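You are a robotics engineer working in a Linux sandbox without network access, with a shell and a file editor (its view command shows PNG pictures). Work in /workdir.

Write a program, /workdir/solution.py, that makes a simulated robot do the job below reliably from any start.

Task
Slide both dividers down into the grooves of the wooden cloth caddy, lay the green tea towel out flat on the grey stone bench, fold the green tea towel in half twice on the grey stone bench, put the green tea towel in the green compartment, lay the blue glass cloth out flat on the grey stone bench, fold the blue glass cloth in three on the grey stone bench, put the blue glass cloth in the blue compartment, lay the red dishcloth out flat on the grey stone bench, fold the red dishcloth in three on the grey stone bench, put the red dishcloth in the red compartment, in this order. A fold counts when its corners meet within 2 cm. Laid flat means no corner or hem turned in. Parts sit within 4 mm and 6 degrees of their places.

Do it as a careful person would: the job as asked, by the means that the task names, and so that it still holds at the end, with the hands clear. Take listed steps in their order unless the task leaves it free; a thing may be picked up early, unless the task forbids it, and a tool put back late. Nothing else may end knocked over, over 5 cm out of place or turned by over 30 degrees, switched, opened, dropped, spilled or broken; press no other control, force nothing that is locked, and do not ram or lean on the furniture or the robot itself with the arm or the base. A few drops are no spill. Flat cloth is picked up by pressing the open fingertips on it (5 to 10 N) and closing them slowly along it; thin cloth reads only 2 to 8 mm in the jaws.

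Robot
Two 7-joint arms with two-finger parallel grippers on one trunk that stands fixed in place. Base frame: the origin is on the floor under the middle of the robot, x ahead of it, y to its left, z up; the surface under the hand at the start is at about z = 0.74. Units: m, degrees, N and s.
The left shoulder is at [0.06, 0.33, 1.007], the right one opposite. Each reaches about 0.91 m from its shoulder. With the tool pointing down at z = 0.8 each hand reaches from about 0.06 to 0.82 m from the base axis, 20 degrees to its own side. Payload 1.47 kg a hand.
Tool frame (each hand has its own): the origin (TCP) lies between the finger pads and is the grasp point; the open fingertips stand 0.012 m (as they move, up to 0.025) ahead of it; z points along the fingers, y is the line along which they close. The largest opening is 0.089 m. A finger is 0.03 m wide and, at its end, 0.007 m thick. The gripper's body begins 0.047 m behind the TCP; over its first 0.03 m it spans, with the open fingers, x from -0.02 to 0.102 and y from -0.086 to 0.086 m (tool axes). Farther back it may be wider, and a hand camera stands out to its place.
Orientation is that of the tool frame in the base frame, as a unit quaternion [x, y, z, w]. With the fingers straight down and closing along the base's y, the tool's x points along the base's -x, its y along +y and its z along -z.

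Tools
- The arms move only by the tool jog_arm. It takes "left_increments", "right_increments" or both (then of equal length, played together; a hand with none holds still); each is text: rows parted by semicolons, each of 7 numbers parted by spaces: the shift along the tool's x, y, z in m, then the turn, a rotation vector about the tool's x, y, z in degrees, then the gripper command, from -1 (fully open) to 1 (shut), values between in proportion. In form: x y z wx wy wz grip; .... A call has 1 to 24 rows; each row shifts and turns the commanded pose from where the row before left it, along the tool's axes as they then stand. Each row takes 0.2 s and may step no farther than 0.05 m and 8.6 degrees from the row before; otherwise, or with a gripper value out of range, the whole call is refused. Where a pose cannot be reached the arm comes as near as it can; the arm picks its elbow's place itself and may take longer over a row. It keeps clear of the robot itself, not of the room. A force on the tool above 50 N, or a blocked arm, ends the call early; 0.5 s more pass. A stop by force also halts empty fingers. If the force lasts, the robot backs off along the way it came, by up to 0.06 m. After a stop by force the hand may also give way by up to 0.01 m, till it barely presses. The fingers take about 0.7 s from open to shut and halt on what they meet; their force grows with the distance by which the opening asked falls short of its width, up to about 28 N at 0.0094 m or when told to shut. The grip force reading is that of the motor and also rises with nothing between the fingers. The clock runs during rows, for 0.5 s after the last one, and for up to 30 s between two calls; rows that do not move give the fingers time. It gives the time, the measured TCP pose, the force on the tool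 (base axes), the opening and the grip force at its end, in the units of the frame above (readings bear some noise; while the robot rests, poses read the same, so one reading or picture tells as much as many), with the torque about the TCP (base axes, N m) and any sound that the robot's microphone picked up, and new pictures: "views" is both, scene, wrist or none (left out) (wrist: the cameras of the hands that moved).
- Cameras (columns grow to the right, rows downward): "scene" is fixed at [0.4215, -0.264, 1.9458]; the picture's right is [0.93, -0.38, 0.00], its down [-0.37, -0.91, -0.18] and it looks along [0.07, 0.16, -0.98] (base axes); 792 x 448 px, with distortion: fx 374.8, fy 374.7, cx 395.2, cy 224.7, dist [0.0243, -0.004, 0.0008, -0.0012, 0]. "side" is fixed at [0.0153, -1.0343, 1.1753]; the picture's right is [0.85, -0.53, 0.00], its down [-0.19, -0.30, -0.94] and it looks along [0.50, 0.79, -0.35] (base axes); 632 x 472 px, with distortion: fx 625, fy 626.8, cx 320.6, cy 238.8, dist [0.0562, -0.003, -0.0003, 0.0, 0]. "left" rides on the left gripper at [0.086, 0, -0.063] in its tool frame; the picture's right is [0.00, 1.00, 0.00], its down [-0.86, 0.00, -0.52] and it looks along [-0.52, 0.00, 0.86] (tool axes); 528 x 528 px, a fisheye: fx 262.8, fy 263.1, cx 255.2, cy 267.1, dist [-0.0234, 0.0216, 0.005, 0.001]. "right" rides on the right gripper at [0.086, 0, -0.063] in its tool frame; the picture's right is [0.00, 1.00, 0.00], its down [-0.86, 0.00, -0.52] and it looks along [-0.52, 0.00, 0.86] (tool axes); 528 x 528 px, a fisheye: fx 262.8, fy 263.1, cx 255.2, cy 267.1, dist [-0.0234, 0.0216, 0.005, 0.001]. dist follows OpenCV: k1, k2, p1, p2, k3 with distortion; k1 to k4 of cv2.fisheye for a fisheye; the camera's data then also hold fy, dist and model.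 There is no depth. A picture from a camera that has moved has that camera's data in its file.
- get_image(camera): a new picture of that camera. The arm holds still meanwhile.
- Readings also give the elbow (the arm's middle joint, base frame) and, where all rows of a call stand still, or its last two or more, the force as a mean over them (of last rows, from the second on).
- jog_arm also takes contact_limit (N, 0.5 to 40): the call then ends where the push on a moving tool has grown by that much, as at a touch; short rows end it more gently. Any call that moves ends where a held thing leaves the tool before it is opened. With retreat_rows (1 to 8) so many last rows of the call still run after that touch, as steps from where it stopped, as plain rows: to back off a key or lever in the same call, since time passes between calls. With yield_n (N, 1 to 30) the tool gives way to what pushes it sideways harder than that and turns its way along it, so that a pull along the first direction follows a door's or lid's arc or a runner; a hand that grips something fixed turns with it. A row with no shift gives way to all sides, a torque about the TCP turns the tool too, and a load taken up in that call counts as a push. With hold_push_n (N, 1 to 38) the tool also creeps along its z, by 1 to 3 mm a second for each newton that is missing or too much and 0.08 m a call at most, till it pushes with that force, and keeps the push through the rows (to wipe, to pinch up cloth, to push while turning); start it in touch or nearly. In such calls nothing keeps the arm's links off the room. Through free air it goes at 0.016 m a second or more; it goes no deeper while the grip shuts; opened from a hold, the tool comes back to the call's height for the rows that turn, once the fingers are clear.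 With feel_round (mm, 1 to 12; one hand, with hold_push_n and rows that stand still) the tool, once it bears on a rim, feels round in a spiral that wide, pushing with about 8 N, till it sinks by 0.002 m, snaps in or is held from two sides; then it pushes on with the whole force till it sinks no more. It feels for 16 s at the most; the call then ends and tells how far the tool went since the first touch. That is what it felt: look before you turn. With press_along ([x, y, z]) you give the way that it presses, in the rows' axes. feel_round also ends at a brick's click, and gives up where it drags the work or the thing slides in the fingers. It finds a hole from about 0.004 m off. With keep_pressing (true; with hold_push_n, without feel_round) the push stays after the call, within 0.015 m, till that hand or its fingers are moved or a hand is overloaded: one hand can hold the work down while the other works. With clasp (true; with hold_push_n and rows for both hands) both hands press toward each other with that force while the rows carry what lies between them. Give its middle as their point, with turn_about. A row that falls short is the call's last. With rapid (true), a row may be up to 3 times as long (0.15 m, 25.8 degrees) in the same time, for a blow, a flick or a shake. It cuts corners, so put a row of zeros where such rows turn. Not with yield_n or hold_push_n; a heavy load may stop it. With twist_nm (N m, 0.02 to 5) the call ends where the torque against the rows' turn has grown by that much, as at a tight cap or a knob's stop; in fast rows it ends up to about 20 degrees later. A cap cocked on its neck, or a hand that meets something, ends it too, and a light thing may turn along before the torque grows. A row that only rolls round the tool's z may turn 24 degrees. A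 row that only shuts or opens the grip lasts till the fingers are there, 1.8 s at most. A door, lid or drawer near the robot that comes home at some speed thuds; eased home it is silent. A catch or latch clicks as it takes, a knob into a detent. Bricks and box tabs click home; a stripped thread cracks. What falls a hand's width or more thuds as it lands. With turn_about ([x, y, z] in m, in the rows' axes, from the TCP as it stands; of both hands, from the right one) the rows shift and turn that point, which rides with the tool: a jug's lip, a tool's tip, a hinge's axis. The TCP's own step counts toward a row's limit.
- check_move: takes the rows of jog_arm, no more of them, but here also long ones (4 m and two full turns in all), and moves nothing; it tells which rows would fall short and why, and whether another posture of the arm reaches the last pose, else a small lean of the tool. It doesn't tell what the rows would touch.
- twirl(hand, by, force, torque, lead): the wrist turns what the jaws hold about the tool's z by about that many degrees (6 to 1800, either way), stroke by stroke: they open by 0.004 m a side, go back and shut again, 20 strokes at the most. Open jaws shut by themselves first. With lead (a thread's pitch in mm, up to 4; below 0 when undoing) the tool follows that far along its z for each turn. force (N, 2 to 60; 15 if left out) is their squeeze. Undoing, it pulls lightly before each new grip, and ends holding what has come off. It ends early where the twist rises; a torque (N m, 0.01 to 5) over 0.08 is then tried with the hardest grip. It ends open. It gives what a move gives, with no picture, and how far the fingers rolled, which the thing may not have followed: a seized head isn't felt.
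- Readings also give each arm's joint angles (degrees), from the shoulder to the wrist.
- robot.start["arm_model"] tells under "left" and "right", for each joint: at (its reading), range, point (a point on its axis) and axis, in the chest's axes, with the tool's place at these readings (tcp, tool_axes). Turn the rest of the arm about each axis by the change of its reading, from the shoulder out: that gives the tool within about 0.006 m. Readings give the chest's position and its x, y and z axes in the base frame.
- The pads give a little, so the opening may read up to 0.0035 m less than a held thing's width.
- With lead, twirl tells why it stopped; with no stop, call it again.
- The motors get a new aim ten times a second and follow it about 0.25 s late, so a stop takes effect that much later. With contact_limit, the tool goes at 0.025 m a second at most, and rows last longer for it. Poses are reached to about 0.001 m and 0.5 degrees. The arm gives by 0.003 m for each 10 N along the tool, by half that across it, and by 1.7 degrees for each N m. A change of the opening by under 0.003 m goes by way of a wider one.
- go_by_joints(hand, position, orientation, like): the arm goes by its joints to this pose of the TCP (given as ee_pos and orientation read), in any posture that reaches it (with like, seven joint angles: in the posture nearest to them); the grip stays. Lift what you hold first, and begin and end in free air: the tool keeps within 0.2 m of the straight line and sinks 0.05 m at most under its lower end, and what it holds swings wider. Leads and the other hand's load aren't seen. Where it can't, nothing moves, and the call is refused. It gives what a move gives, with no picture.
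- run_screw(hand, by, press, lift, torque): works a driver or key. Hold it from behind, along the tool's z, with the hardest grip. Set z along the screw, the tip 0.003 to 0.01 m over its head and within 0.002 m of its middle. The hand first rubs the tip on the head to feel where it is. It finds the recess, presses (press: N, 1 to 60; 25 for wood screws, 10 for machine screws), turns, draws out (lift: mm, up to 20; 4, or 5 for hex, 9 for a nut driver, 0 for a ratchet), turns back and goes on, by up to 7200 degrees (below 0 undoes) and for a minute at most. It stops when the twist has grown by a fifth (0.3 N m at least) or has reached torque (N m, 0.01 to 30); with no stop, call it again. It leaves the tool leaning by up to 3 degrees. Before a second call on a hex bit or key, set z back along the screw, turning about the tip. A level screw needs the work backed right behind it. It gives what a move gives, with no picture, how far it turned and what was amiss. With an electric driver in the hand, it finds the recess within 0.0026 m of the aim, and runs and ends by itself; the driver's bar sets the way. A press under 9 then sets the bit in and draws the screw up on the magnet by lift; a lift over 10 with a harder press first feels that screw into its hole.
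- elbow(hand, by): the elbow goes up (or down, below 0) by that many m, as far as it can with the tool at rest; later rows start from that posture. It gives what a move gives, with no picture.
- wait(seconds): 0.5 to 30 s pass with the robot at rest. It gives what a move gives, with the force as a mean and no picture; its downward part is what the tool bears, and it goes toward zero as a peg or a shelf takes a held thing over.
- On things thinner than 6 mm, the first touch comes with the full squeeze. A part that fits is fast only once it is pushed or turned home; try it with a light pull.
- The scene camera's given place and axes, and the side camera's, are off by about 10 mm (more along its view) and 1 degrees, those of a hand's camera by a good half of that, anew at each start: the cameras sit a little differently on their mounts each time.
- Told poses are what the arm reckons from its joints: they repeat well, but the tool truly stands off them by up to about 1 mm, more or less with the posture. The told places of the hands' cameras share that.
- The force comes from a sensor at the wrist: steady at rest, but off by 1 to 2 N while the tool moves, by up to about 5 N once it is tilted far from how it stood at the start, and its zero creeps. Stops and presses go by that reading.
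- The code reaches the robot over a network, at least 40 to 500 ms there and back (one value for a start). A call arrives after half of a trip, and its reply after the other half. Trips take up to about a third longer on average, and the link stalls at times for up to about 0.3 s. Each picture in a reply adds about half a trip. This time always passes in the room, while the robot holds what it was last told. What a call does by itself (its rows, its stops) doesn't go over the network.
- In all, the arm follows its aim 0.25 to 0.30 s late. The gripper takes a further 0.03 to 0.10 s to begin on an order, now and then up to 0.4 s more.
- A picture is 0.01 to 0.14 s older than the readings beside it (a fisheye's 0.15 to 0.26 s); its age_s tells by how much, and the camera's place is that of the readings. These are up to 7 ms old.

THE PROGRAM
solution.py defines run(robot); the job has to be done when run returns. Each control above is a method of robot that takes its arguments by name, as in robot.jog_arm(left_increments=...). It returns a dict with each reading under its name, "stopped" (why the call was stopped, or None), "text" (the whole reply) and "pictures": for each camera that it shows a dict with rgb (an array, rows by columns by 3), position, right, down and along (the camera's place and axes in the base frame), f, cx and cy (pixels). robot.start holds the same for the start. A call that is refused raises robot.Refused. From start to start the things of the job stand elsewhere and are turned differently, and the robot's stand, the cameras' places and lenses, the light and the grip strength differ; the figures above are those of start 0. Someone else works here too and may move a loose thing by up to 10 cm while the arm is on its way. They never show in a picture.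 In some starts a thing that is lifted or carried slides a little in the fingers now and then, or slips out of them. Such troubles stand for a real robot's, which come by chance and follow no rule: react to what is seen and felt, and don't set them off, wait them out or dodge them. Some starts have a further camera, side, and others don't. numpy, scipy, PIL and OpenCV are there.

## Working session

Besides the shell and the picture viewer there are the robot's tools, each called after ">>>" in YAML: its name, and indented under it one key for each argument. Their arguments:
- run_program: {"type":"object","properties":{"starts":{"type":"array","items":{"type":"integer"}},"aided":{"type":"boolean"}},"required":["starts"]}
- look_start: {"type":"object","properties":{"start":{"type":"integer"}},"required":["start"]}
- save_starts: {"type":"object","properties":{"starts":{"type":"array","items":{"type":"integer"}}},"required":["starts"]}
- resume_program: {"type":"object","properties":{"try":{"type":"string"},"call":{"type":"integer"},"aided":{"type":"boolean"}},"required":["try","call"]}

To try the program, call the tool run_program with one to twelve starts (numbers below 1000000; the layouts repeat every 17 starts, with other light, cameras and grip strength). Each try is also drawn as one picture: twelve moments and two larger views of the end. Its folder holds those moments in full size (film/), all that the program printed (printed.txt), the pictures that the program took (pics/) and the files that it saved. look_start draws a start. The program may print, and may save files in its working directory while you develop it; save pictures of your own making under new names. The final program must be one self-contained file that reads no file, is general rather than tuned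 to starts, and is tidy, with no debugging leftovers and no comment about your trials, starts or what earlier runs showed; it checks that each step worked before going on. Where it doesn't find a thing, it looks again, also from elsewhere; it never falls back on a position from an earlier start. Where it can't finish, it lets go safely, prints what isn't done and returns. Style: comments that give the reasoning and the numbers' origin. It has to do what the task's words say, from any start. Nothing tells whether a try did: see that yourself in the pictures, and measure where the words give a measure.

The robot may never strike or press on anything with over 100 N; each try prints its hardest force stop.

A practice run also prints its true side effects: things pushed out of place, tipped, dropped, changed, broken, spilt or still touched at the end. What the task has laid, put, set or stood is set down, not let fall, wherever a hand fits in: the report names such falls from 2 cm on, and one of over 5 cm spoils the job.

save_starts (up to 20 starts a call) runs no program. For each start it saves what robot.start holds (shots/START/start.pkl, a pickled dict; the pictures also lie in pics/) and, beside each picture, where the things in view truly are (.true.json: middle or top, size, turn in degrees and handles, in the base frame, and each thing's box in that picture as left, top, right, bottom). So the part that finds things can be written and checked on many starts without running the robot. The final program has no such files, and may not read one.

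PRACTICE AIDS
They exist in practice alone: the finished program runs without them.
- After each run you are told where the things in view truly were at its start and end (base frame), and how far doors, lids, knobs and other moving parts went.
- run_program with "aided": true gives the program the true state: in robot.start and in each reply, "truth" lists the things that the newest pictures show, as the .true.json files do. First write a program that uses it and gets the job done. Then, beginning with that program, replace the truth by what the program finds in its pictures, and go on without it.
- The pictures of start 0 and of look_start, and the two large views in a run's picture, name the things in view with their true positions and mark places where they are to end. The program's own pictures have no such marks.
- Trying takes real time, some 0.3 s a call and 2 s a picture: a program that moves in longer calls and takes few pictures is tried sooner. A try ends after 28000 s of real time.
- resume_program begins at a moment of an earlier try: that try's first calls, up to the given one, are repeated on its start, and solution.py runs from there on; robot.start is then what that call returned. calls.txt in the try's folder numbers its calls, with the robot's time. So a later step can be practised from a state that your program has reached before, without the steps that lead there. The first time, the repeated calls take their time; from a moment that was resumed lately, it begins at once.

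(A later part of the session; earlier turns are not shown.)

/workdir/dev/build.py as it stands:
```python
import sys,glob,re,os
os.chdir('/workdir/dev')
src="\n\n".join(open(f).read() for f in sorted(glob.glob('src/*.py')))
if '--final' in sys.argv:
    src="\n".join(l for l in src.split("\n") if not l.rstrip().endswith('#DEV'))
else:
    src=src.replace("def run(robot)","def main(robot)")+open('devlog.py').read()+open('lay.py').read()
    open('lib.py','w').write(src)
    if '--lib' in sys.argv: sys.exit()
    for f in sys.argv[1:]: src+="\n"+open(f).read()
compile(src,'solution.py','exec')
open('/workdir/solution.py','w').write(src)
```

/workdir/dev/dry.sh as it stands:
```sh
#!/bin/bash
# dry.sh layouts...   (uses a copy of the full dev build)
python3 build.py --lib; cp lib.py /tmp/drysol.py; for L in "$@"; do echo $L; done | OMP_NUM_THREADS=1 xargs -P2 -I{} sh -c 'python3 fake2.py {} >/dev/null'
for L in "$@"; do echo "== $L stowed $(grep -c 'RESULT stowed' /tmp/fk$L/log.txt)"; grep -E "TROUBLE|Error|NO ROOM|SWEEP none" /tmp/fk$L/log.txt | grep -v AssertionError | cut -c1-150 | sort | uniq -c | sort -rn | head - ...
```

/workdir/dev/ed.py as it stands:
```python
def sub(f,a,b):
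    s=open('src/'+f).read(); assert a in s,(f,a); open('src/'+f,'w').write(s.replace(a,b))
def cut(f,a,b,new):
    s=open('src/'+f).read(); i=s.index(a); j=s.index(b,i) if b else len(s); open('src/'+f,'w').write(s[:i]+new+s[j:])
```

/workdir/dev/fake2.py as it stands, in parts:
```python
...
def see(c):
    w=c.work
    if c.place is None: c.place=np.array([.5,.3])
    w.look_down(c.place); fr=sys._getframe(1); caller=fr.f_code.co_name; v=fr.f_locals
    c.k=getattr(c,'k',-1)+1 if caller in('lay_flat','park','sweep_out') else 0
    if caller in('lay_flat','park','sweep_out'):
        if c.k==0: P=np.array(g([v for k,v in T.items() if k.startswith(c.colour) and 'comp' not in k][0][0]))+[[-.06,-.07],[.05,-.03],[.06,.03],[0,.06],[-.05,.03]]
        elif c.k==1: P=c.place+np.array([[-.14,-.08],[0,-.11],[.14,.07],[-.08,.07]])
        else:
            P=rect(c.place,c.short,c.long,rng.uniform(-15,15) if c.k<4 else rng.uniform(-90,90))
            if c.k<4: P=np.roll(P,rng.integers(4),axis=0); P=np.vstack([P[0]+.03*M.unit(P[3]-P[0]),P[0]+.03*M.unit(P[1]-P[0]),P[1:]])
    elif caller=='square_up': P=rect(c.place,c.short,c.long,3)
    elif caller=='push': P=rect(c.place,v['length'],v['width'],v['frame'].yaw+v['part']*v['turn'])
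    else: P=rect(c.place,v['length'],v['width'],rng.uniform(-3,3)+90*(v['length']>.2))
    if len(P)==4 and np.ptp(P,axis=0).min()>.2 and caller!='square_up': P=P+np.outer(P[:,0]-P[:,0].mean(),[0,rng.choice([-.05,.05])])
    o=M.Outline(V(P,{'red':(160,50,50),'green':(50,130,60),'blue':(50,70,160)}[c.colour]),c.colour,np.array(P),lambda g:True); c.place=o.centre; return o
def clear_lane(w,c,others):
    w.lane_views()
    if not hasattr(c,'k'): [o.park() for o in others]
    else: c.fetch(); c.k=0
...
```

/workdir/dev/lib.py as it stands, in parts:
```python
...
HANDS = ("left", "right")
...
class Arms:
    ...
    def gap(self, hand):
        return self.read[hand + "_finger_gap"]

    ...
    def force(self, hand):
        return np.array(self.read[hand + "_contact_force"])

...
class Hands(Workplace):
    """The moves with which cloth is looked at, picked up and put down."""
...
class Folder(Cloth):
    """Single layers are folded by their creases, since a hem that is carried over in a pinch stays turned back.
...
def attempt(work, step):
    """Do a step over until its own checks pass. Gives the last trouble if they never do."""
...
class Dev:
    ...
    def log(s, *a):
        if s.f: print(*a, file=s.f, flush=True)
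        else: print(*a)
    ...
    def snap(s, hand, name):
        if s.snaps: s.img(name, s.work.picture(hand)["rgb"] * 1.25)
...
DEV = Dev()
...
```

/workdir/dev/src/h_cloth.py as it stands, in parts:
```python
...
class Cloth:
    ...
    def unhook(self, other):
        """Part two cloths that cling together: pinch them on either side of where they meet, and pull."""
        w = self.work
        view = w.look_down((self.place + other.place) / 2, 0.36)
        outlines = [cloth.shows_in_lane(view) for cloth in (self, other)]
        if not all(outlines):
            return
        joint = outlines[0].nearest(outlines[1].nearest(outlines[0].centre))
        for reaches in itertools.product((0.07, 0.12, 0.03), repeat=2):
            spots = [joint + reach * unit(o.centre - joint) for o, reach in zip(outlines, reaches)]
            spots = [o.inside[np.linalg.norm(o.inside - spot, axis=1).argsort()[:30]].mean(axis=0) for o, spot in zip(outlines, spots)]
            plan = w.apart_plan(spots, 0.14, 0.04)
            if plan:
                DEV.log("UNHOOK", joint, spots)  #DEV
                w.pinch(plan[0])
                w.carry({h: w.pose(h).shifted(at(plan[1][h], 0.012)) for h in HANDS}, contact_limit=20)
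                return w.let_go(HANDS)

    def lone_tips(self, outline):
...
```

View /tmp/m.png

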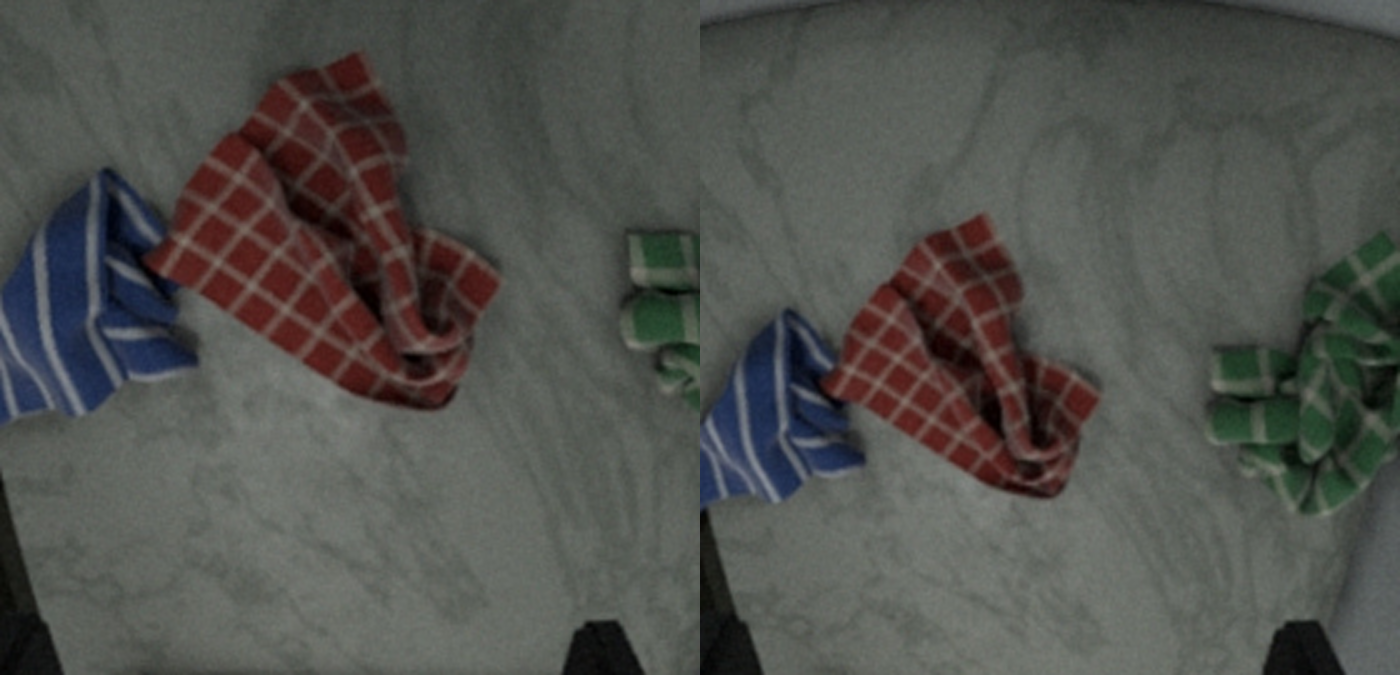

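```bash
cd /workdir/dev; sed -i 's/w.look_down(c.place);/w.look_down(c.place,.31);/' fake2.py; python3 - <<'E'
from ed import sub
sub('h_cloth.py',"""contact_limit=20)
                return w.let_go""","""contact_limit=20)
                DEV.log("UNHOOK end", w.read["stopped"], [(w.force(h), w.gap(h)) for h in HANDS]); DEV.snap("left", "unhook"); DEV.snap("right", "unhook")  #DEV
                return w.let_go""")
E
cat > x16.py <<'E'
def main(robot):
    w=DEV.work=Hands(robot); DEV.limit=480
    cloths=[Folder(w,c,y) for c,y in zip(("blue","red"),(-0.8,-1.0))]
    attempt(w,w.survey)
    attempt(w,lambda:clear_lane(w,cloths[0],cloths[1:]))
E
(./dry.sh 0 6 > /tmp/dry.txt 2>&1 &) ; sleep 3; python3 build.py x16.py
```

```text
(no output)
```

>>> run_program:
  starts: [132,115,98,81]
  aided: true

```text
start 132: the program ran to its end; ended at 441 s after 181 calls; force stops 0; side effects: none; picture: runs/046_start132/film.png
truly, at the start (base frame, m): wooden cloth caddy middle [0.588, -0.175, 0.765], turned -94.0 degrees; caddy divider middle [0.512, -0.485, 0.766], turned -4.0 degrees; caddy divider middle [0.509, -0.529, 0.766], turned -4.0 degrees; green tea towel middle [0.828, 0.322, 0.764], its own corners [[0.732, 0.35, 0.751], [0.791, 0.249, 0.741], [0.854, 0.267, 0.748], [0.86, 0.455, 0.741]], 22% lying open; grey stone bench top [0.612, -0.35, 0.74], turned -90.0 degrees; green compartment top [0.707, -0.184, 0.745], turned -94.0 degrees; blue glass cloth middle [0.405, 0.293, 0.759], its own corners [[0.485, 0.313, 0.741], [0.485, 0.259, 0.761], [0.315, 0.223, 0.741], [0.444, 0.26, 0.767]], 27% lying open; blue compartment top [0.56, -0.173, 0.745], turned -94.0 degrees; red dishcloth middle [0.575, 0.32, 0.754], its own corners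 [[0.592, 0.349, 0.741], [0.635, 0.254, 0.741], [0.452, 0.327, 0.749], [0.577, 0.446, 0.741]], 41% lying open; red compartment top [0.441, -0.164, 0.745], turned -94.0 degrees; pink tray middle [0.511, -0.507, 0.749], turned -94.0 degrees
truly, at the end (base frame, m): wooden cloth caddy middle [0.588, -0.175, 0.765], turned -94.0 degrees; caddy divider middle [0.512, -0.485, 0.766], turned -4.0 degrees; caddy divider middle [0.509, -0.529, 0.766], turned -4.0 degrees; green tea towel middle [0.828, 0.322, 0.764], its own corners [[0.732, 0.35, 0.751], [0.791, 0.249, 0.741], [0.854, 0.267, 0.748], [0.86, 0.455, 0.741]], 22% lying open; grey stone bench top [0.612, -0.35, 0.74], turned -90.0 degrees; green compartment top [0.707, -0.184, 0.745], turned -94.0 degrees; blue glass cloth middle [0.498, 0.183, 0.748], its own corners [[0.598, 0.041, 0.751], [0.561, 0.276, 0.741], [0.44, 0.308, 0.75], [0.485, 0.178, 0.742]], 47% lying open; blue compartment top [0.56, -0.173, 0.745], turned -94.0 degrees; red dishcloth middle [0.64, -0.097, 0.766], its own corners [[0.73, -0.227, 0.755], [0.674, -0.152, 0.747], [0.577, 0.042, 0.745], [0.659, -0.126, 0.75]], 42% lying open; red compartment top [0.441, -0.164, 0.745], turned -94.0 degrees; pink tray middle [0.511, -0.507, 0.749], turned -94.0 degrees

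start 115: the program ran to its end; ended at 724 s after 306 calls; force stops 0; side effects: linen red is still touched; picture: runs/046_start115/film.png
truly, at the start (base frame, m): wooden cloth caddy middle [0.588, -0.175, 0.765], turned -94.0 degrees; caddy divider middle [0.512, -0.485, 0.766], turned -4.0 degrees; caddy divider middle [0.509, -0.529, 0.766], turned -4.0 degrees; green tea towel middle [0.828, 0.322, 0.764], its own corners [[0.732, 0.35, 0.751], [0.791, 0.249, 0.741], [0.854, 0.267, 0.748], [0.86, 0.455, 0.741]], 22% lying open; grey stone bench top [0.612, -0.35, 0.74], turned -90.0 degrees; green compartment top [0.707, -0.184, 0.745], turned -94.0 degrees; blue glass cloth middle [0.405, 0.293, 0.759], its own corners [[0.485, 0.313, 0.741], [0.485, 0.259, 0.761], [0.315, 0.223, 0.741], [0.444, 0.26, 0.767]], 27% lying open; blue compartment top [0.56, -0.173, 0.745], turned -94.0 degrees; red dishcloth middle [0.575, 0.32, 0.754], its own corners [[0.592, 0.349, 0.741], [0.635, 0.254, 0.741], [0.452, 0.327, 0.749], [0.577, 0.446, 0.741]], 41% lying open; red compartment top [0.441, -0.164, 0.745], turned -94.0 degrees; pink tray middle [0.511, -0.507, 0.749], turned -94.0 degrees
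truly, at the end (base frame, m): wooden cloth caddy middle [0.588, -0.18, 0.765], turned -94.0 degrees; caddy divider middle [0.512, -0.485, 0.766], turned -4.0 degrees; caddy divider middle [0.509, -0.529, 0.766], turned -4.0 degrees; green tea towel middle [0.828, 0.322, 0.764], its own corners [[0.732, 0.35, 0.751], [0.791, 0.249, 0.741], [0.854, 0.267, 0.748], [0.86, 0.455, 0.741]], 22% lying open; grey stone bench top [0.612, -0.35, 0.74], turned -90.0 degrees; green compartment top [0.706, -0.189, 0.745], turned -94.0 degrees; blue glass cloth middle [0.649, -0.338, 0.814], its own corners [[0.637, -0.455, 0.941], [0.578, -0.292, 0.776], [0.623, -0.246, 0.75], [0.7, -0.331, 0.775]], 28% lying open; blue compartment top [0.559, -0.177, 0.745], turned -94.0 degrees; red dishcloth middle [0.614, -0.512, 1.076], its own corners [[0.566, -0.58, 1.098], [0.573, -0.537, 1.068], [0.665, -0.448, 0.935], [0.604, -0.557, 1.091]], 16% lying open; red compartment top [0.441, -0.168, 0.745], turned -94.0 degrees; pink tray middle [0.511, -0.507, 0.749], turned -94.0 degrees

start 98: the program ran to its end; ended at 661 s after 273 calls; force stops 0; side effects: linen blue is still touched; picture: runs/046_start98/film.png
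truly, at the start (base frame, m): wooden cloth caddy middle [0.588, -0.175, 0.765], turned -94.0 degrees; caddy divider middle [0.512, -0.485, 0.766], turned -4.0 degrees; caddy divider middle [0.509, -0.529, 0.766], turned -4.0 degrees; green tea towel middle [0.828, 0.322, 0.764], its own corners [[0.732, 0.35, 0.751], [0.791, 0.249, 0.741], [0.854, 0.267, 0.748], [0.86, 0.455, 0.741]], 22% lying open; grey stone bench top [0.612, -0.35, 0.74], turned -90.0 degrees; green compartment top [0.707, -0.184, 0.745], turned -94.0 degrees; blue glass cloth middle [0.405, 0.293, 0.759], its own corners [[0.485, 0.313, 0.741], [0.485, 0.259, 0.761], [0.315, 0.223, 0.741], [0.444, 0.26, 0.767]], 27% lying open; blue compartment top [0.56, -0.173, 0.745], turned -94.0 degrees; red dishcloth middle [0.575, 0.32, 0.754], its own corners [[0.592, 0.349, 0.741], [0.635, 0.254, 0.741], [0.452, 0.327, 0.749], [0.577, 0.446, 0.741]], 41% lying open; red compartment top [0.441, -0.164, 0.745], turned -94.0 degrees
truly, at the end (base frame, m): wooden cloth caddy middle [0.588, -0.18, 0.765], turned -95.0 degrees; caddy divider middle [0.512, -0.485, 0.766], turned -4.0 degrees; caddy divider middle [0.509, -0.529, 0.766], turned -4.0 degrees; green tea towel middle [0.828, 0.322, 0.764], its own corners [[0.732, 0.35, 0.751], [0.791, 0.249, 0.741], [0.854, 0.267, 0.748], [0.86, 0.455, 0.741]], 22% lying open; grey stone bench top [0.612, -0.35, 0.74], turned -90.0 degrees; green compartment top [0.706, -0.189, 0.745], turned -95.0 degrees; blue glass cloth middle [0.692, -0.015, 0.997], its own corners [[0.682, -0.128, 0.873], [0.65, 0.045, 0.925], [0.673, -0.023, 1.136], [0.718, 0.061, 0.959]], 15% lying open; blue compartment top [0.559, -0.178, 0.745], turned -95.0 degrees; red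 dishcloth middle [0.68, -0.277, 0.804], its own corners [[0.725, -0.426, 0.741], [0.649, -0.309, 0.746], [0.685, -0.124, 0.895], [0.69, -0.29, 0.747]], 33% lying open; red compartment top [0.441, -0.168, 0.745], turned -95.0 degrees

start 81: the program ran to its end; ended at 672 s after 295 calls; force stops 0; side effects: linen red is still touched; picture: runs/046_start81/film.png
truly, at the start (base frame, m): wooden cloth caddy middle [0.588, -0.175, 0.765], turned -94.0 degrees; caddy divider middle [0.512, -0.485, 0.766], turned -4.0 degrees; caddy divider middle [0.509, -0.529, 0.766], turned -4.0 degrees; green tea towel middle [0.828, 0.322, 0.764], its own corners [[0.732, 0.35, 0.751], [0.791, 0.249, 0.741], [0.854, 0.267, 0.748], [0.86, 0.455, 0.741]], 22% lying open; grey stone bench top [0.612, -0.35, 0.74], turned -90.0 degrees; green compartment top [0.707, -0.184, 0.745], turned -94.0 degrees; blue glass cloth middle [0.405, 0.293, 0.759], its own corners [[0.485, 0.313, 0.741], [0.485, 0.259, 0.761], [0.315, 0.223, 0.741], [0.444, 0.26, 0.767]], 27% lying open; blue compartment top [0.56, -0.173, 0.745], turned -94.0 degrees; red dishcloth middle [0.575, 0.32, 0.754], its own corners [[0.592, 0.349, 0.741], [0.635, 0.254, 0.741], [0.452, 0.327, 0.749], [0.577, 0.446, 0.741]], 41% lying open; red compartment top [0.441, -0.164, 0.745], turned -94.0 degrees; pink tray middle [0.511, -0.507, 0.749], turned -94.0 degrees
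truly, at the end (base frame, m): wooden cloth caddy middle [0.588, -0.175, 0.765], turned -94.0 degrees; caddy divider middle [0.512, -0.485, 0.766], turned -4.0 degrees; caddy divider middle [0.509, -0.529, 0.766], turned -4.0 degrees; green tea towel middle [0.828, 0.322, 0.764], its own corners [[0.732, 0.35, 0.751], [0.791, 0.249, 0.741], [0.854, 0.267, 0.748], [0.86, 0.455, 0.741]], 22% lying open; grey stone bench top [0.612, -0.35, 0.74], turned -90.0 degrees; green compartment top [0.707, -0.184, 0.745], turned -94.0 degrees; blue glass cloth middle [0.483, 0.213, 0.751], its own corners [[0.556, 0.124, 0.741], [0.45, 0.286, 0.753], [0.568, 0.303, 0.741], [0.555, 0.22, 0.746]], 42% lying open; blue compartment top [0.56, -0.173, 0.745], turned -94.0 degrees; red dishcloth middle [0.62, -0.013, 0.768], its own corners [[0.737, -0.108, 0.747], [0.624, -0.05, 0.761], [0.54, 0.109, 0.741], [0.598, -0.049, 0.795]], 35% lying open; red compartment top [0.441, -0.164, 0.745], turned -94.0 degrees
```

```bash
cd /workdir/dev; for d in ../runs/046_*; do echo "$(basename $d)"; grep "TROUBLE\|^ONE\|PINCH\|UNHOOK" $d/log.txt | cut -c1-250; done; cat /tmp/dry.txt; python3 - <<'E'
import cv2,numpy as np,glob
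ims=[cv2.resize(cv2.imread(f)[40:400,60:460],(333,300)) for f in sorted(glob.glob('/workdir/runs/046*/d*unhook*.jpg'))][:12]
while len(ims)%4: ims.append(ims[0]*0)
cv2.imwrite('/tmp/m.png',np.vstack([np.hstack(ims[i:i+4]) for i in range(0,len(ims),4)]))
E
```

```text
046_start115
ONE right [0.6323 0.2324] 0.17
PINCH 8 r 40 p40 6.5/11 =4.4
ONE right [ 0.5773 -1.0336] 0.67
PINCH 8 r 40 p41 2.0/20 =2.0
UNHOOK [0.4761 0.2632] [array([0.481 , 0.3023]), array([0.5715, 0.1895])]
PINCH 8 l 40 p1 3.1/2 =1.4 r 40 p20 2.4/6 =2.0
PINCH 8 l 48 p0 8.5/13 =8.5
UNHOOK end None [(array([0.4, 0.4, 0.3]), 0.0027), (array([0.3, 0.7, 0.8]), 0.002)]
ONE right [0.7473 0.1936] 0.74
PINCH 8 r 40 p41 2.4/20 =2.4
ONE right [ 0.6203 -0.5811] 0.94
PINCH 8 r 40 p1 2.7/20 =2.7
UNHOOK [0.6144 0.0818] [array([0.5635, 0.1905]), array([0.6297, 0.0555])]
PINCH 8 l 40 p0 8.8/12 =3.1 r 40 p10 6.5/8 =2.7
UNHOOK end stopped in row 2 (right hand): the force on the tool changed by as much as was asked; the commanded pose now lies on the row's line, as far along as the tool got [(array([ 3.5, -5.4,  0.7]), 0.0024), (array([-3.3,  6.6,  0.5]), 0.0024)]
ONE right [ 0.6118 -0.0254] 0.24
PINCH 8 r 40 p10 8.2/9 =7.1
ONE right [ 0.5941 -0.9592] 0.87
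PINCH 8 r 40 p40 4.8/5 =2.4
UNHOOK [0.4742 0.2471] [array([0.4042, 0.2387]), array([0.5585, 0.1625])]
PINCH 8 l 40 p0 6.1/5 =3.7 r 40 p10 2.7/20 =2.7
UNHOOK end stopped in row 2 (right hand): the force on the tool changed by as much as was asked; the commanded pose now lies on the row's line, as far along as the tool got [(array([ 5.2, -2.4,  0.1]), 0.0037), (array([-5.6,  2.8,  2.6]), 0.0027)]
ONE right [ 0.6852 -0.0099] 0.93
PINCH 8 r 40 p0 2.7/20 =2.7
ONE right [ 0.6987 -0.6804] 0.77
PINCH 8 r 40 p20 2.7/8 =2.4
ONE right [ 0.6082 -0.0248] 0.17
PINCH 8 r 40 p10 6.1/7 =3.1
ONE right [ 0.5244 -0.9208] 0.05
PINCH 8 r 40 p21 2.0/20 =2.0
UNHOOK [0.5504 0.1564] [array([0.5343, 0.2248]), array([0.5875, 0.0975])]
PINCH 8 l 40 p0 2.4/6 =2.0 r 40 p0 4.4/4 =3.7
UNHOOK end stopped in row 2 (left hand): the force on the tool changed by as much as was asked; the commanded pose now lies on the row's line, as far along as the tool got [(array([ 1.2, -4.1,  1.1]), 0.002), (array([-1.8,  4.3,  0.8]), 0.0037)]
ONE right [ 0.7049 -0.0323] 0.65
PINCH 8 r 40 p10 3.1/20 =3.1
046_start132
ONE right [0.6312 0.2334] 0.15
PINCH 8 r 40 p41 6.4/23 =6.4
ONE right [ 0.5321 -0.8961] 0.27
PINCH 8 r 40 p21 4.8/15 =3.2
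UNHOOK [0.5401 0.1706] [array([0.5384, 0.2407]), array([0.5792, 0.1133])]
PINCH 8 l 40 p0 2.8/10 =2.8 r 40 p0 8.8/22 =8.8
UNHOOK end stopped in row 2 (left hand): the force on the tool changed by as much as was asked; the commanded pose now lies on the row's line, as far along as the tool got [(array([ 2.4, -6.3,  0.2]), 0.0028), (array([-2.3,  5.9,  0.4]), 0.004)]
ONE right [ 0.5875 -0.0216] 0.13
PINCH 8 r 40 p10 3.6/14 =3.2
ONE right [ 0.5883 -0.9036] 0.26
PINCH 8 r 40 p31 2.4/11 =2.0
UNHOOK [0.5719 0.0817] [array([0.5273, 0.1936]), array([0.5895, 0.0575])]
PINCH 8 l 40 p0 2.4/9 =2.0 r 40 p10 6.4/14 =5.2
UNHOOK end stopped in row 2 (left hand): the force on the tool changed by as much as was asked; the commanded pose now lies on the row's line, as far along as the tool got [(array([ 2. , -4. , -0.2]), 0.002), (array([-2.1,  3.5,  0.6]), 0.0044)]
ONE right [ 0.5904 -0.0219] 0.23
PINCH 8 r 40 p10 9.6/23 =9.6
ONE right [ 0.6632 -0.9012] 0.93
PINCH 8 r 40 p41 4.8/3 =2.0
046_start81
ONE right [0.6314 0.2303] 0.19
PINCH 8 r 40 p41 6.1/17 =6.1
ONE right [ 0.5612 -1.0255] 0.86
PINCH 8 r 40 p41 2.1/28 =2.1
UNHOOK [0.4915 0.2275] [array([0.5183, 0.2792]), array([0.5833, 0.1504])]
PINCH 8 l 40 p1 4.0/28 =4.0 r 40 p10 4.7/18 =4.7
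UNHOOK end None [(array([ 0.3,  0.2, -0.5]), 0.004), (array([0.1, 0.1, 0.4]), 0.0036)]
ONE right [0.7476 0.0556] 0.96
PINCH 8 r 40 p21 2.5/14 =2.5
ONE right [ 0.6232 -0.5786] 0.95
PINCH 8 r 40 p1 3.2/21 =3.2
UNHOOK [0.6202 0.0939] [array([0.5535, 0.1935]), array([0.6368, 0.0693])]
PINCH 8 l 40 p0 3.2/28 =3.2 r 40 p0 3.2/8 =2.9
UNHOOK end stopped in row 2 (left hand): the force on the tool changed by as much as was asked; the commanded pose now lies on the row's line, as far along as the tool got [(array([ 2.6, -3.8,  0. ]), 0.0029), (array([-2.3,  3.2,  0.8]), 0.0029)]
ONE right [ 0.6315 -0.0257] 0.44
PINCH 8 r 40 p10 2.9/14 =2.5
ONE right [ 0.5377 -0.9197] 0.02
PINCH 8 r 40 p21 4.4/28 =4.4
UNHOOK [0.5217 0.1781] [array([0.4896, 0.2407]), array([0.5707, 0.1288])]
PINCH 8 l 40 p0 3.6/28 =3.6 r 40 p0 4.0/28 =4.0
UNHOOK end stopped in row 2 (right hand): the force on the tool changed by as much as was asked; the commanded pose now lies on the row's line, as far along as the tool got [(array([ 1.4, -1.5,  0.4]), 0.0032), (array([-1.3,  1.9,  0.1]), 0.0032)]
ONE right [ 0.5851 -0.0094] 0.03
PINCH 8 r 40 p0 4.0/7 =2.1
ONE right [ 0.5937 -0.8781] 0.69
PINCH 8 r 40 p31 3.2/28 =3.2
UNHOOK [0.5891 0.0919] [array([0.5265, 0.1935]), array([0.6055, 0.0655])]
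PINCH 8 l 40 p1 7.6/21 =7.6 r 40 p0 6.1/13 =3.2
UNHOOK end stopped in row 2 (right hand): the force on the tool changed by as much as was asked; the commanded pose now lies on the row's line, as far along as the tool got [(array([ 2. , -2.5,  0.7]), 0.0032), (array([-2. ,  2.9,  0.6]), 0.0032)]
ONE right [ 0.6078 -0.0239] 0.67
PINCH 8 r 40 p10 8.7/24 =8.7
ONE right [ 0.6057 -0.9583] 0.87
PINCH 8 r 40 p41 2.9/22 =2.9
UNHOOK [0.5498 0.1218] [array([0.5145, 0.1825]), array([0.5865, 0.0625])]
PINCH 8 l 40 p1 7.2/24 =7.2 r 40 p1 3.6/11 =2.9
UNHOOK end stopped in row 2 (left hand): the force on the tool changed by as much as was asked; the commanded pose now lies on the row's line, as far along as the tool got [(array([ 3.2, -3.6, -0.5]), 0.0032), (array([-2.7,  4.1,  1.6]), 0.0025)]
ONE right [ 0.5479 -0.0195] 0.18
046_start98
ONE right [0.6308 0.2284] 0.18
PINCH 8 r 40 p30 4.0/28 =4.0
ONE right [ 0.5487 -0.8325] 0.12
PINCH 8 r 40 p11 2.5/28 =2.5
UNHOOK [0.566  0.0908] [array([0.5288, 0.2053]), array([0.5791, 0.0636])]
PINCH 8 l 40 p1 4.3/6 =2.5 r 40 p1 5.9/12 =4.3
UNHOOK end stopped in row 2 (right hand): the force on the tool changed by as much as was asked; the commanded pose now lies on the row's line, as far along as the tool got [(array([ 2.1, -5.3,  0.5]), 0.0025), (array([-1.9,  4.6,  0.6]), 0.0019)]
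ONE right [ 0.5576 -0.0207] 0.24
PINCH 8 r 40 p10 6.8/14 =4.0
ONE right [ 0.6088 -0.9266] 0.12
PINCH 8 r 40 p41 6.5/9 =4.3
UNHOOK [0.4731 0.1923] [array([0.4653, 0.262 ]), array([0.524 , 0.1452])]
PINCH 8 l 40 p0 9.6/25 =9.6 r 40 p0 7.7/11 =6.5
UNHOOK end stopped in row 2 (left hand): the force on the tool changed by as much as was asked; the commanded pose now lies on the row's line, as far along as the tool got [(array([ 4. , -6.4,  0.4]), 0.0037), (array([-3.5,  6.4, -0.1]), 0.0019)]
ONE right [0.5266 0.0676] 0.02
PINCH 8 r 40 p0 2.8/28 =2.8
ONE right [ 0.5977 -0.8929] 0.64
PINCH 8 r 40 p30 3.7/19 =3.7
UNHOOK [0.5071 0.1706] [array([0.498, 0.24 ]), array([0.5573, 0.122 ])]
PINCH 8 l 40 p0 4.3/6 =4.0 r 40 p0 6.8/14 =3.7
UNHOOK end stopped in row 2 (left hand): the force on the tool changed by as much as was asked; the commanded pose now lies on the row's line, as far along as the tool got [(array([ 3.1, -5.8,  0. ]), 0.004), (array([-2.5,  5.2,  0.6]), 0.0037)]
ONE right [ 0.612  -0.0246] 0.08
PINCH 8 r 40 p10 7.7/13 =5.3
ONE right [ 0.6732 -0.8355] 0.56
PINCH 8 r 40 p41 3.1/12 =3.1
UNHOOK [0.5719 0.1281] [array([0.5265, 0.1815]), array([0.6144, 0.0727])]
PINCH 8 l 40 p0 3.7/28 =3.7 r 40 p0 4.7/28 =4.7
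UNHOOK end stopped in row 2 (left hand): the force on the tool changed by as much as was asked; the commanded pose now lies on the row's line, as far along as the tool got [(array([ 2.7, -3.8,  0.1]), 0.0037), (array([-2.2,  2.6,  1.2]), 0.0043)]
ONE right [ 0.6307 -0.0264] 0.62
PINCH 8 r 40 p10 8.4/14 =6.5
ONE right [ 0.6745 -0.8066] 0.83
PINCH 8 r 40 p30 8.1/16 =8.1
numpy/_core/fromnumeric.py:3860: RuntimeWarning: Mean of empty slice.
  return _methods._mean(a, axis=axis, dtype=dtype,
numpy/_core/_methods.py:144: RuntimeWarning: invalid value encountered in divide
  ret = ret.dtype.type(ret / rcount)
numpy/_core/fromnumeric.py:3860: RuntimeWarning: Mean of empty slice.
  return _methods._mean(a, axis=axis, dtype=dtype,
numpy/_core/_methods.py:144: RuntimeWarning: invalid value encountered in divide
  ret = ret.dtype.type(ret / rcount)
== 0 stowed 0
      1 ValueError: max() iterable argument is empty
== 6 stowed 0
      1 ValueError: max() iterable argument is empty
```

View /tmp/m.png

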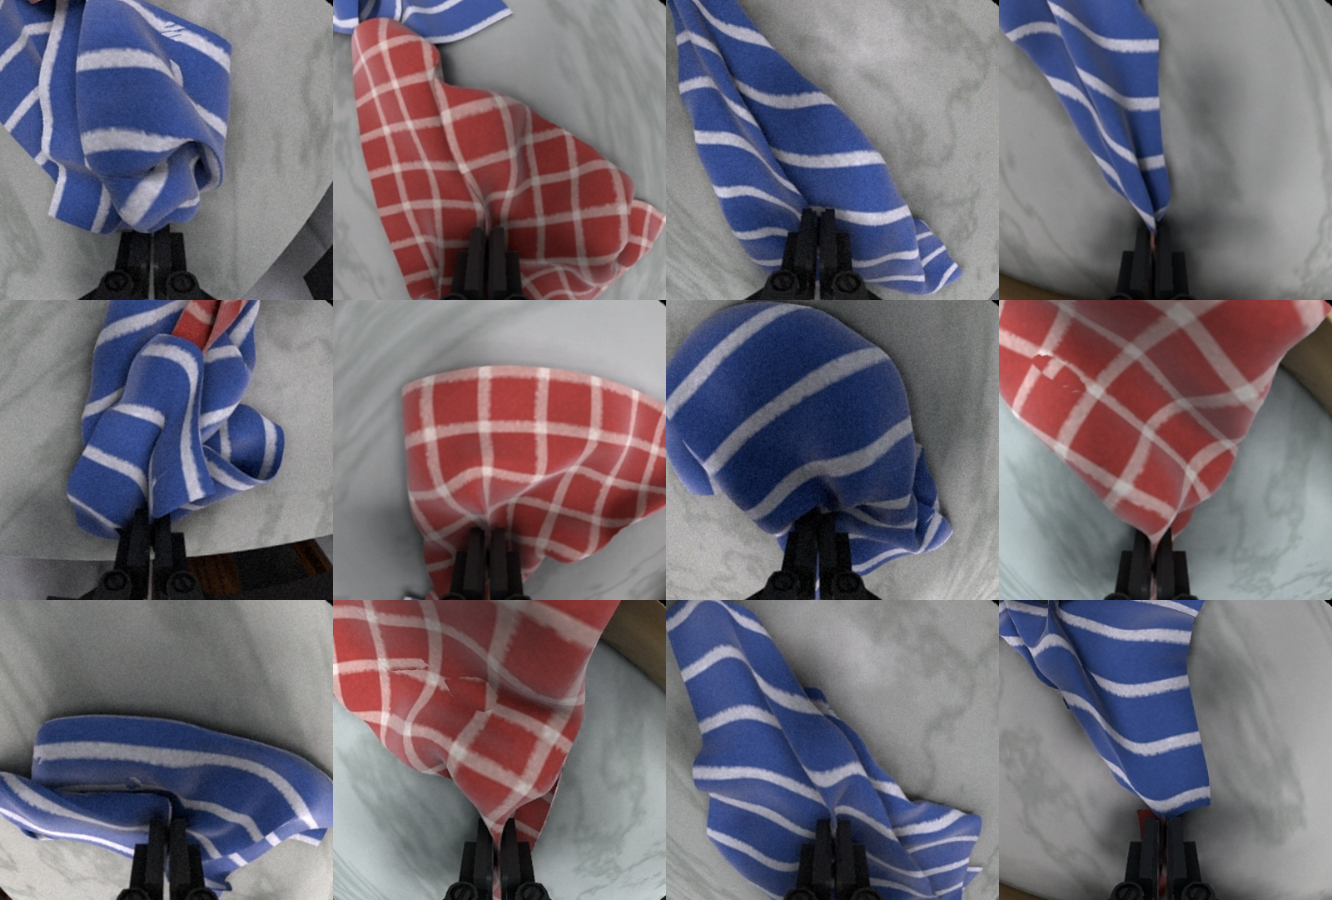

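```bash
cd /workdir/dev; ls; wc -l src/*; cat dry.sh; tail -30 /tmp/fk0/log.txt
```

```text
b58.py
b60.py
base0.py
build.py
cal1.py
crop.py
devlog.py
dry.sh
e1.py
e2.py
e3.py
e4.py
e5.py
e6.py
e7.py
e8.py
ear.py
ed.py
f1.py
f1f.py
f1m.py
f2.py
fake.py
fake2.py
fg.py
fl2.py
flatset.py
fz.py
g2.py
g3.py
g4.py
gath.py
kin0.py
lay.py
lg.py
lib.py
m3.py
mf.py
mg.py
mk.py
mont.py
mont2.py
mz.py
oh.py
oh2.py
one.py
p0.py
p1.py
pat.py
pitch.py
pv.py
res.py
rlib.py
show.sh
src
src_old1
src_old2
src_old3
src_old4
src_old5
src_old6
st.py
st.sh
stops.sh
t.py
t_inc.py
t_oh.py
tg.py
tipdata.py
tools.py
trk.py
two.py
wr.py
wr2.py
wr3.py
x1.py
x10.py
x11.py
x12.py
x13.py
x14.py
x15.py
x16.py
x2.py
x3.py
x4.py
x5.py
x6.py
x7.py
x8.py
x9.py
xlib.py
z2.py
z3.py
z4.py
z5.py
z6.py
zt.py
   340 src/a_motion.py
    90 src/b_vision.py
   260 src/c_caddy.py
   168 src/d_outline.py
   132 src/e_work.py
   231 src/f_dividers.py
   331 src/g_hands.py
   336 src/h_cloth.py
   234 src/i_fold.py
    64 src/j_job.py
  2186 total
#!/bin/bash
# dry.sh layouts...   (uses a copy of the full dev build)
python3 build.py --lib; cp lib.py /tmp/drysol.py; for L in "$@"; do echo $L; done | OMP_NUM_THREADS=1 xargs -P2 -I{} sh -c 'python3 fake2.py {} >/dev/null'
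for L in "$@"; do echo "== $L stowed $(grep -c 'RESULT stowed' /tmp/fk$L/log.txt)"; grep -E "TROUBLE|Error|NO ROOM|SWEEP none" /tmp/fk$L/log.txt | grep -v AssertionError | cut -c1-150 | sort | uniq -c | sort -rn | head -4; done
      ! 
Traceback (most recent call last):
  File "/tmp/drysol.py", line 2309, in run
    try: main(DEV)
         ~~~~^^^^^
  File "/tmp/drysol.py", line 2198, in main
    trouble = attempt(work, step)
  File "/tmp/drysol.py", line 2179, in attempt
    return step()
  File "/tmp/drysol.py", line 2195, in <lambda>
    steps[f"folding and stowing the {cloth.colour} cloth"] = lambda i=i: put_away(work, cloths[i], cloths[i + 1:])
                                                                         ~~~~~~~~^^^^^^^^^^^^^^^^^^^^^^^^^^^^^^^^^
  File "/tmp/drysol.py", line 2162, in put_away
    clear_lane(work, cloth, waiting)
    ~~~~~~~~~~^^^^^^^^^^^^^^^^^^^^^^
  File "/workdir/dev/fake2.py", line 40, in clear_lane
    if not hasattr(c,'k'): [o.park() for o in others]
                            ~~~~~~^^
  File "/tmp/drysol.py", line 1833, in park
    tips = self.lone_tips(self.see())
  File "/tmp/drysol.py", line 1826, in lone_tips
    others = [find_cloth(outline.view, colour, self.work) for colour in CLOTH_SIZE if colour != self.colour]
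              ~~~~~~~~~~^^^^^^^^^^^^^^^^^^^^^^^^^^^^^^^^^
  File "/workdir/dev/fake2.py", line 45, in fc
    P=rect([w.front+.18,w.pose('right').p[1]],.36,.135,0); return M.Outline(V(P,(50,130,60)),col,np.array(P),lambda g:True)
                                                                  ~~~~~~~~~^^^^^^^^^^^^^^^^^^^^^^^^^^^^^^^^^^^^^^^^^^^^^^^^
  File "/tmp/drysol.py", line 722, in __init__
    border = max(cv2.findContours(closed, cv2.RETR_EXTERNAL, cv2.CHAIN_APPROX_NONE)[0], key=cv2.contourArea)
ValueError: max() iterable argument is empty
```

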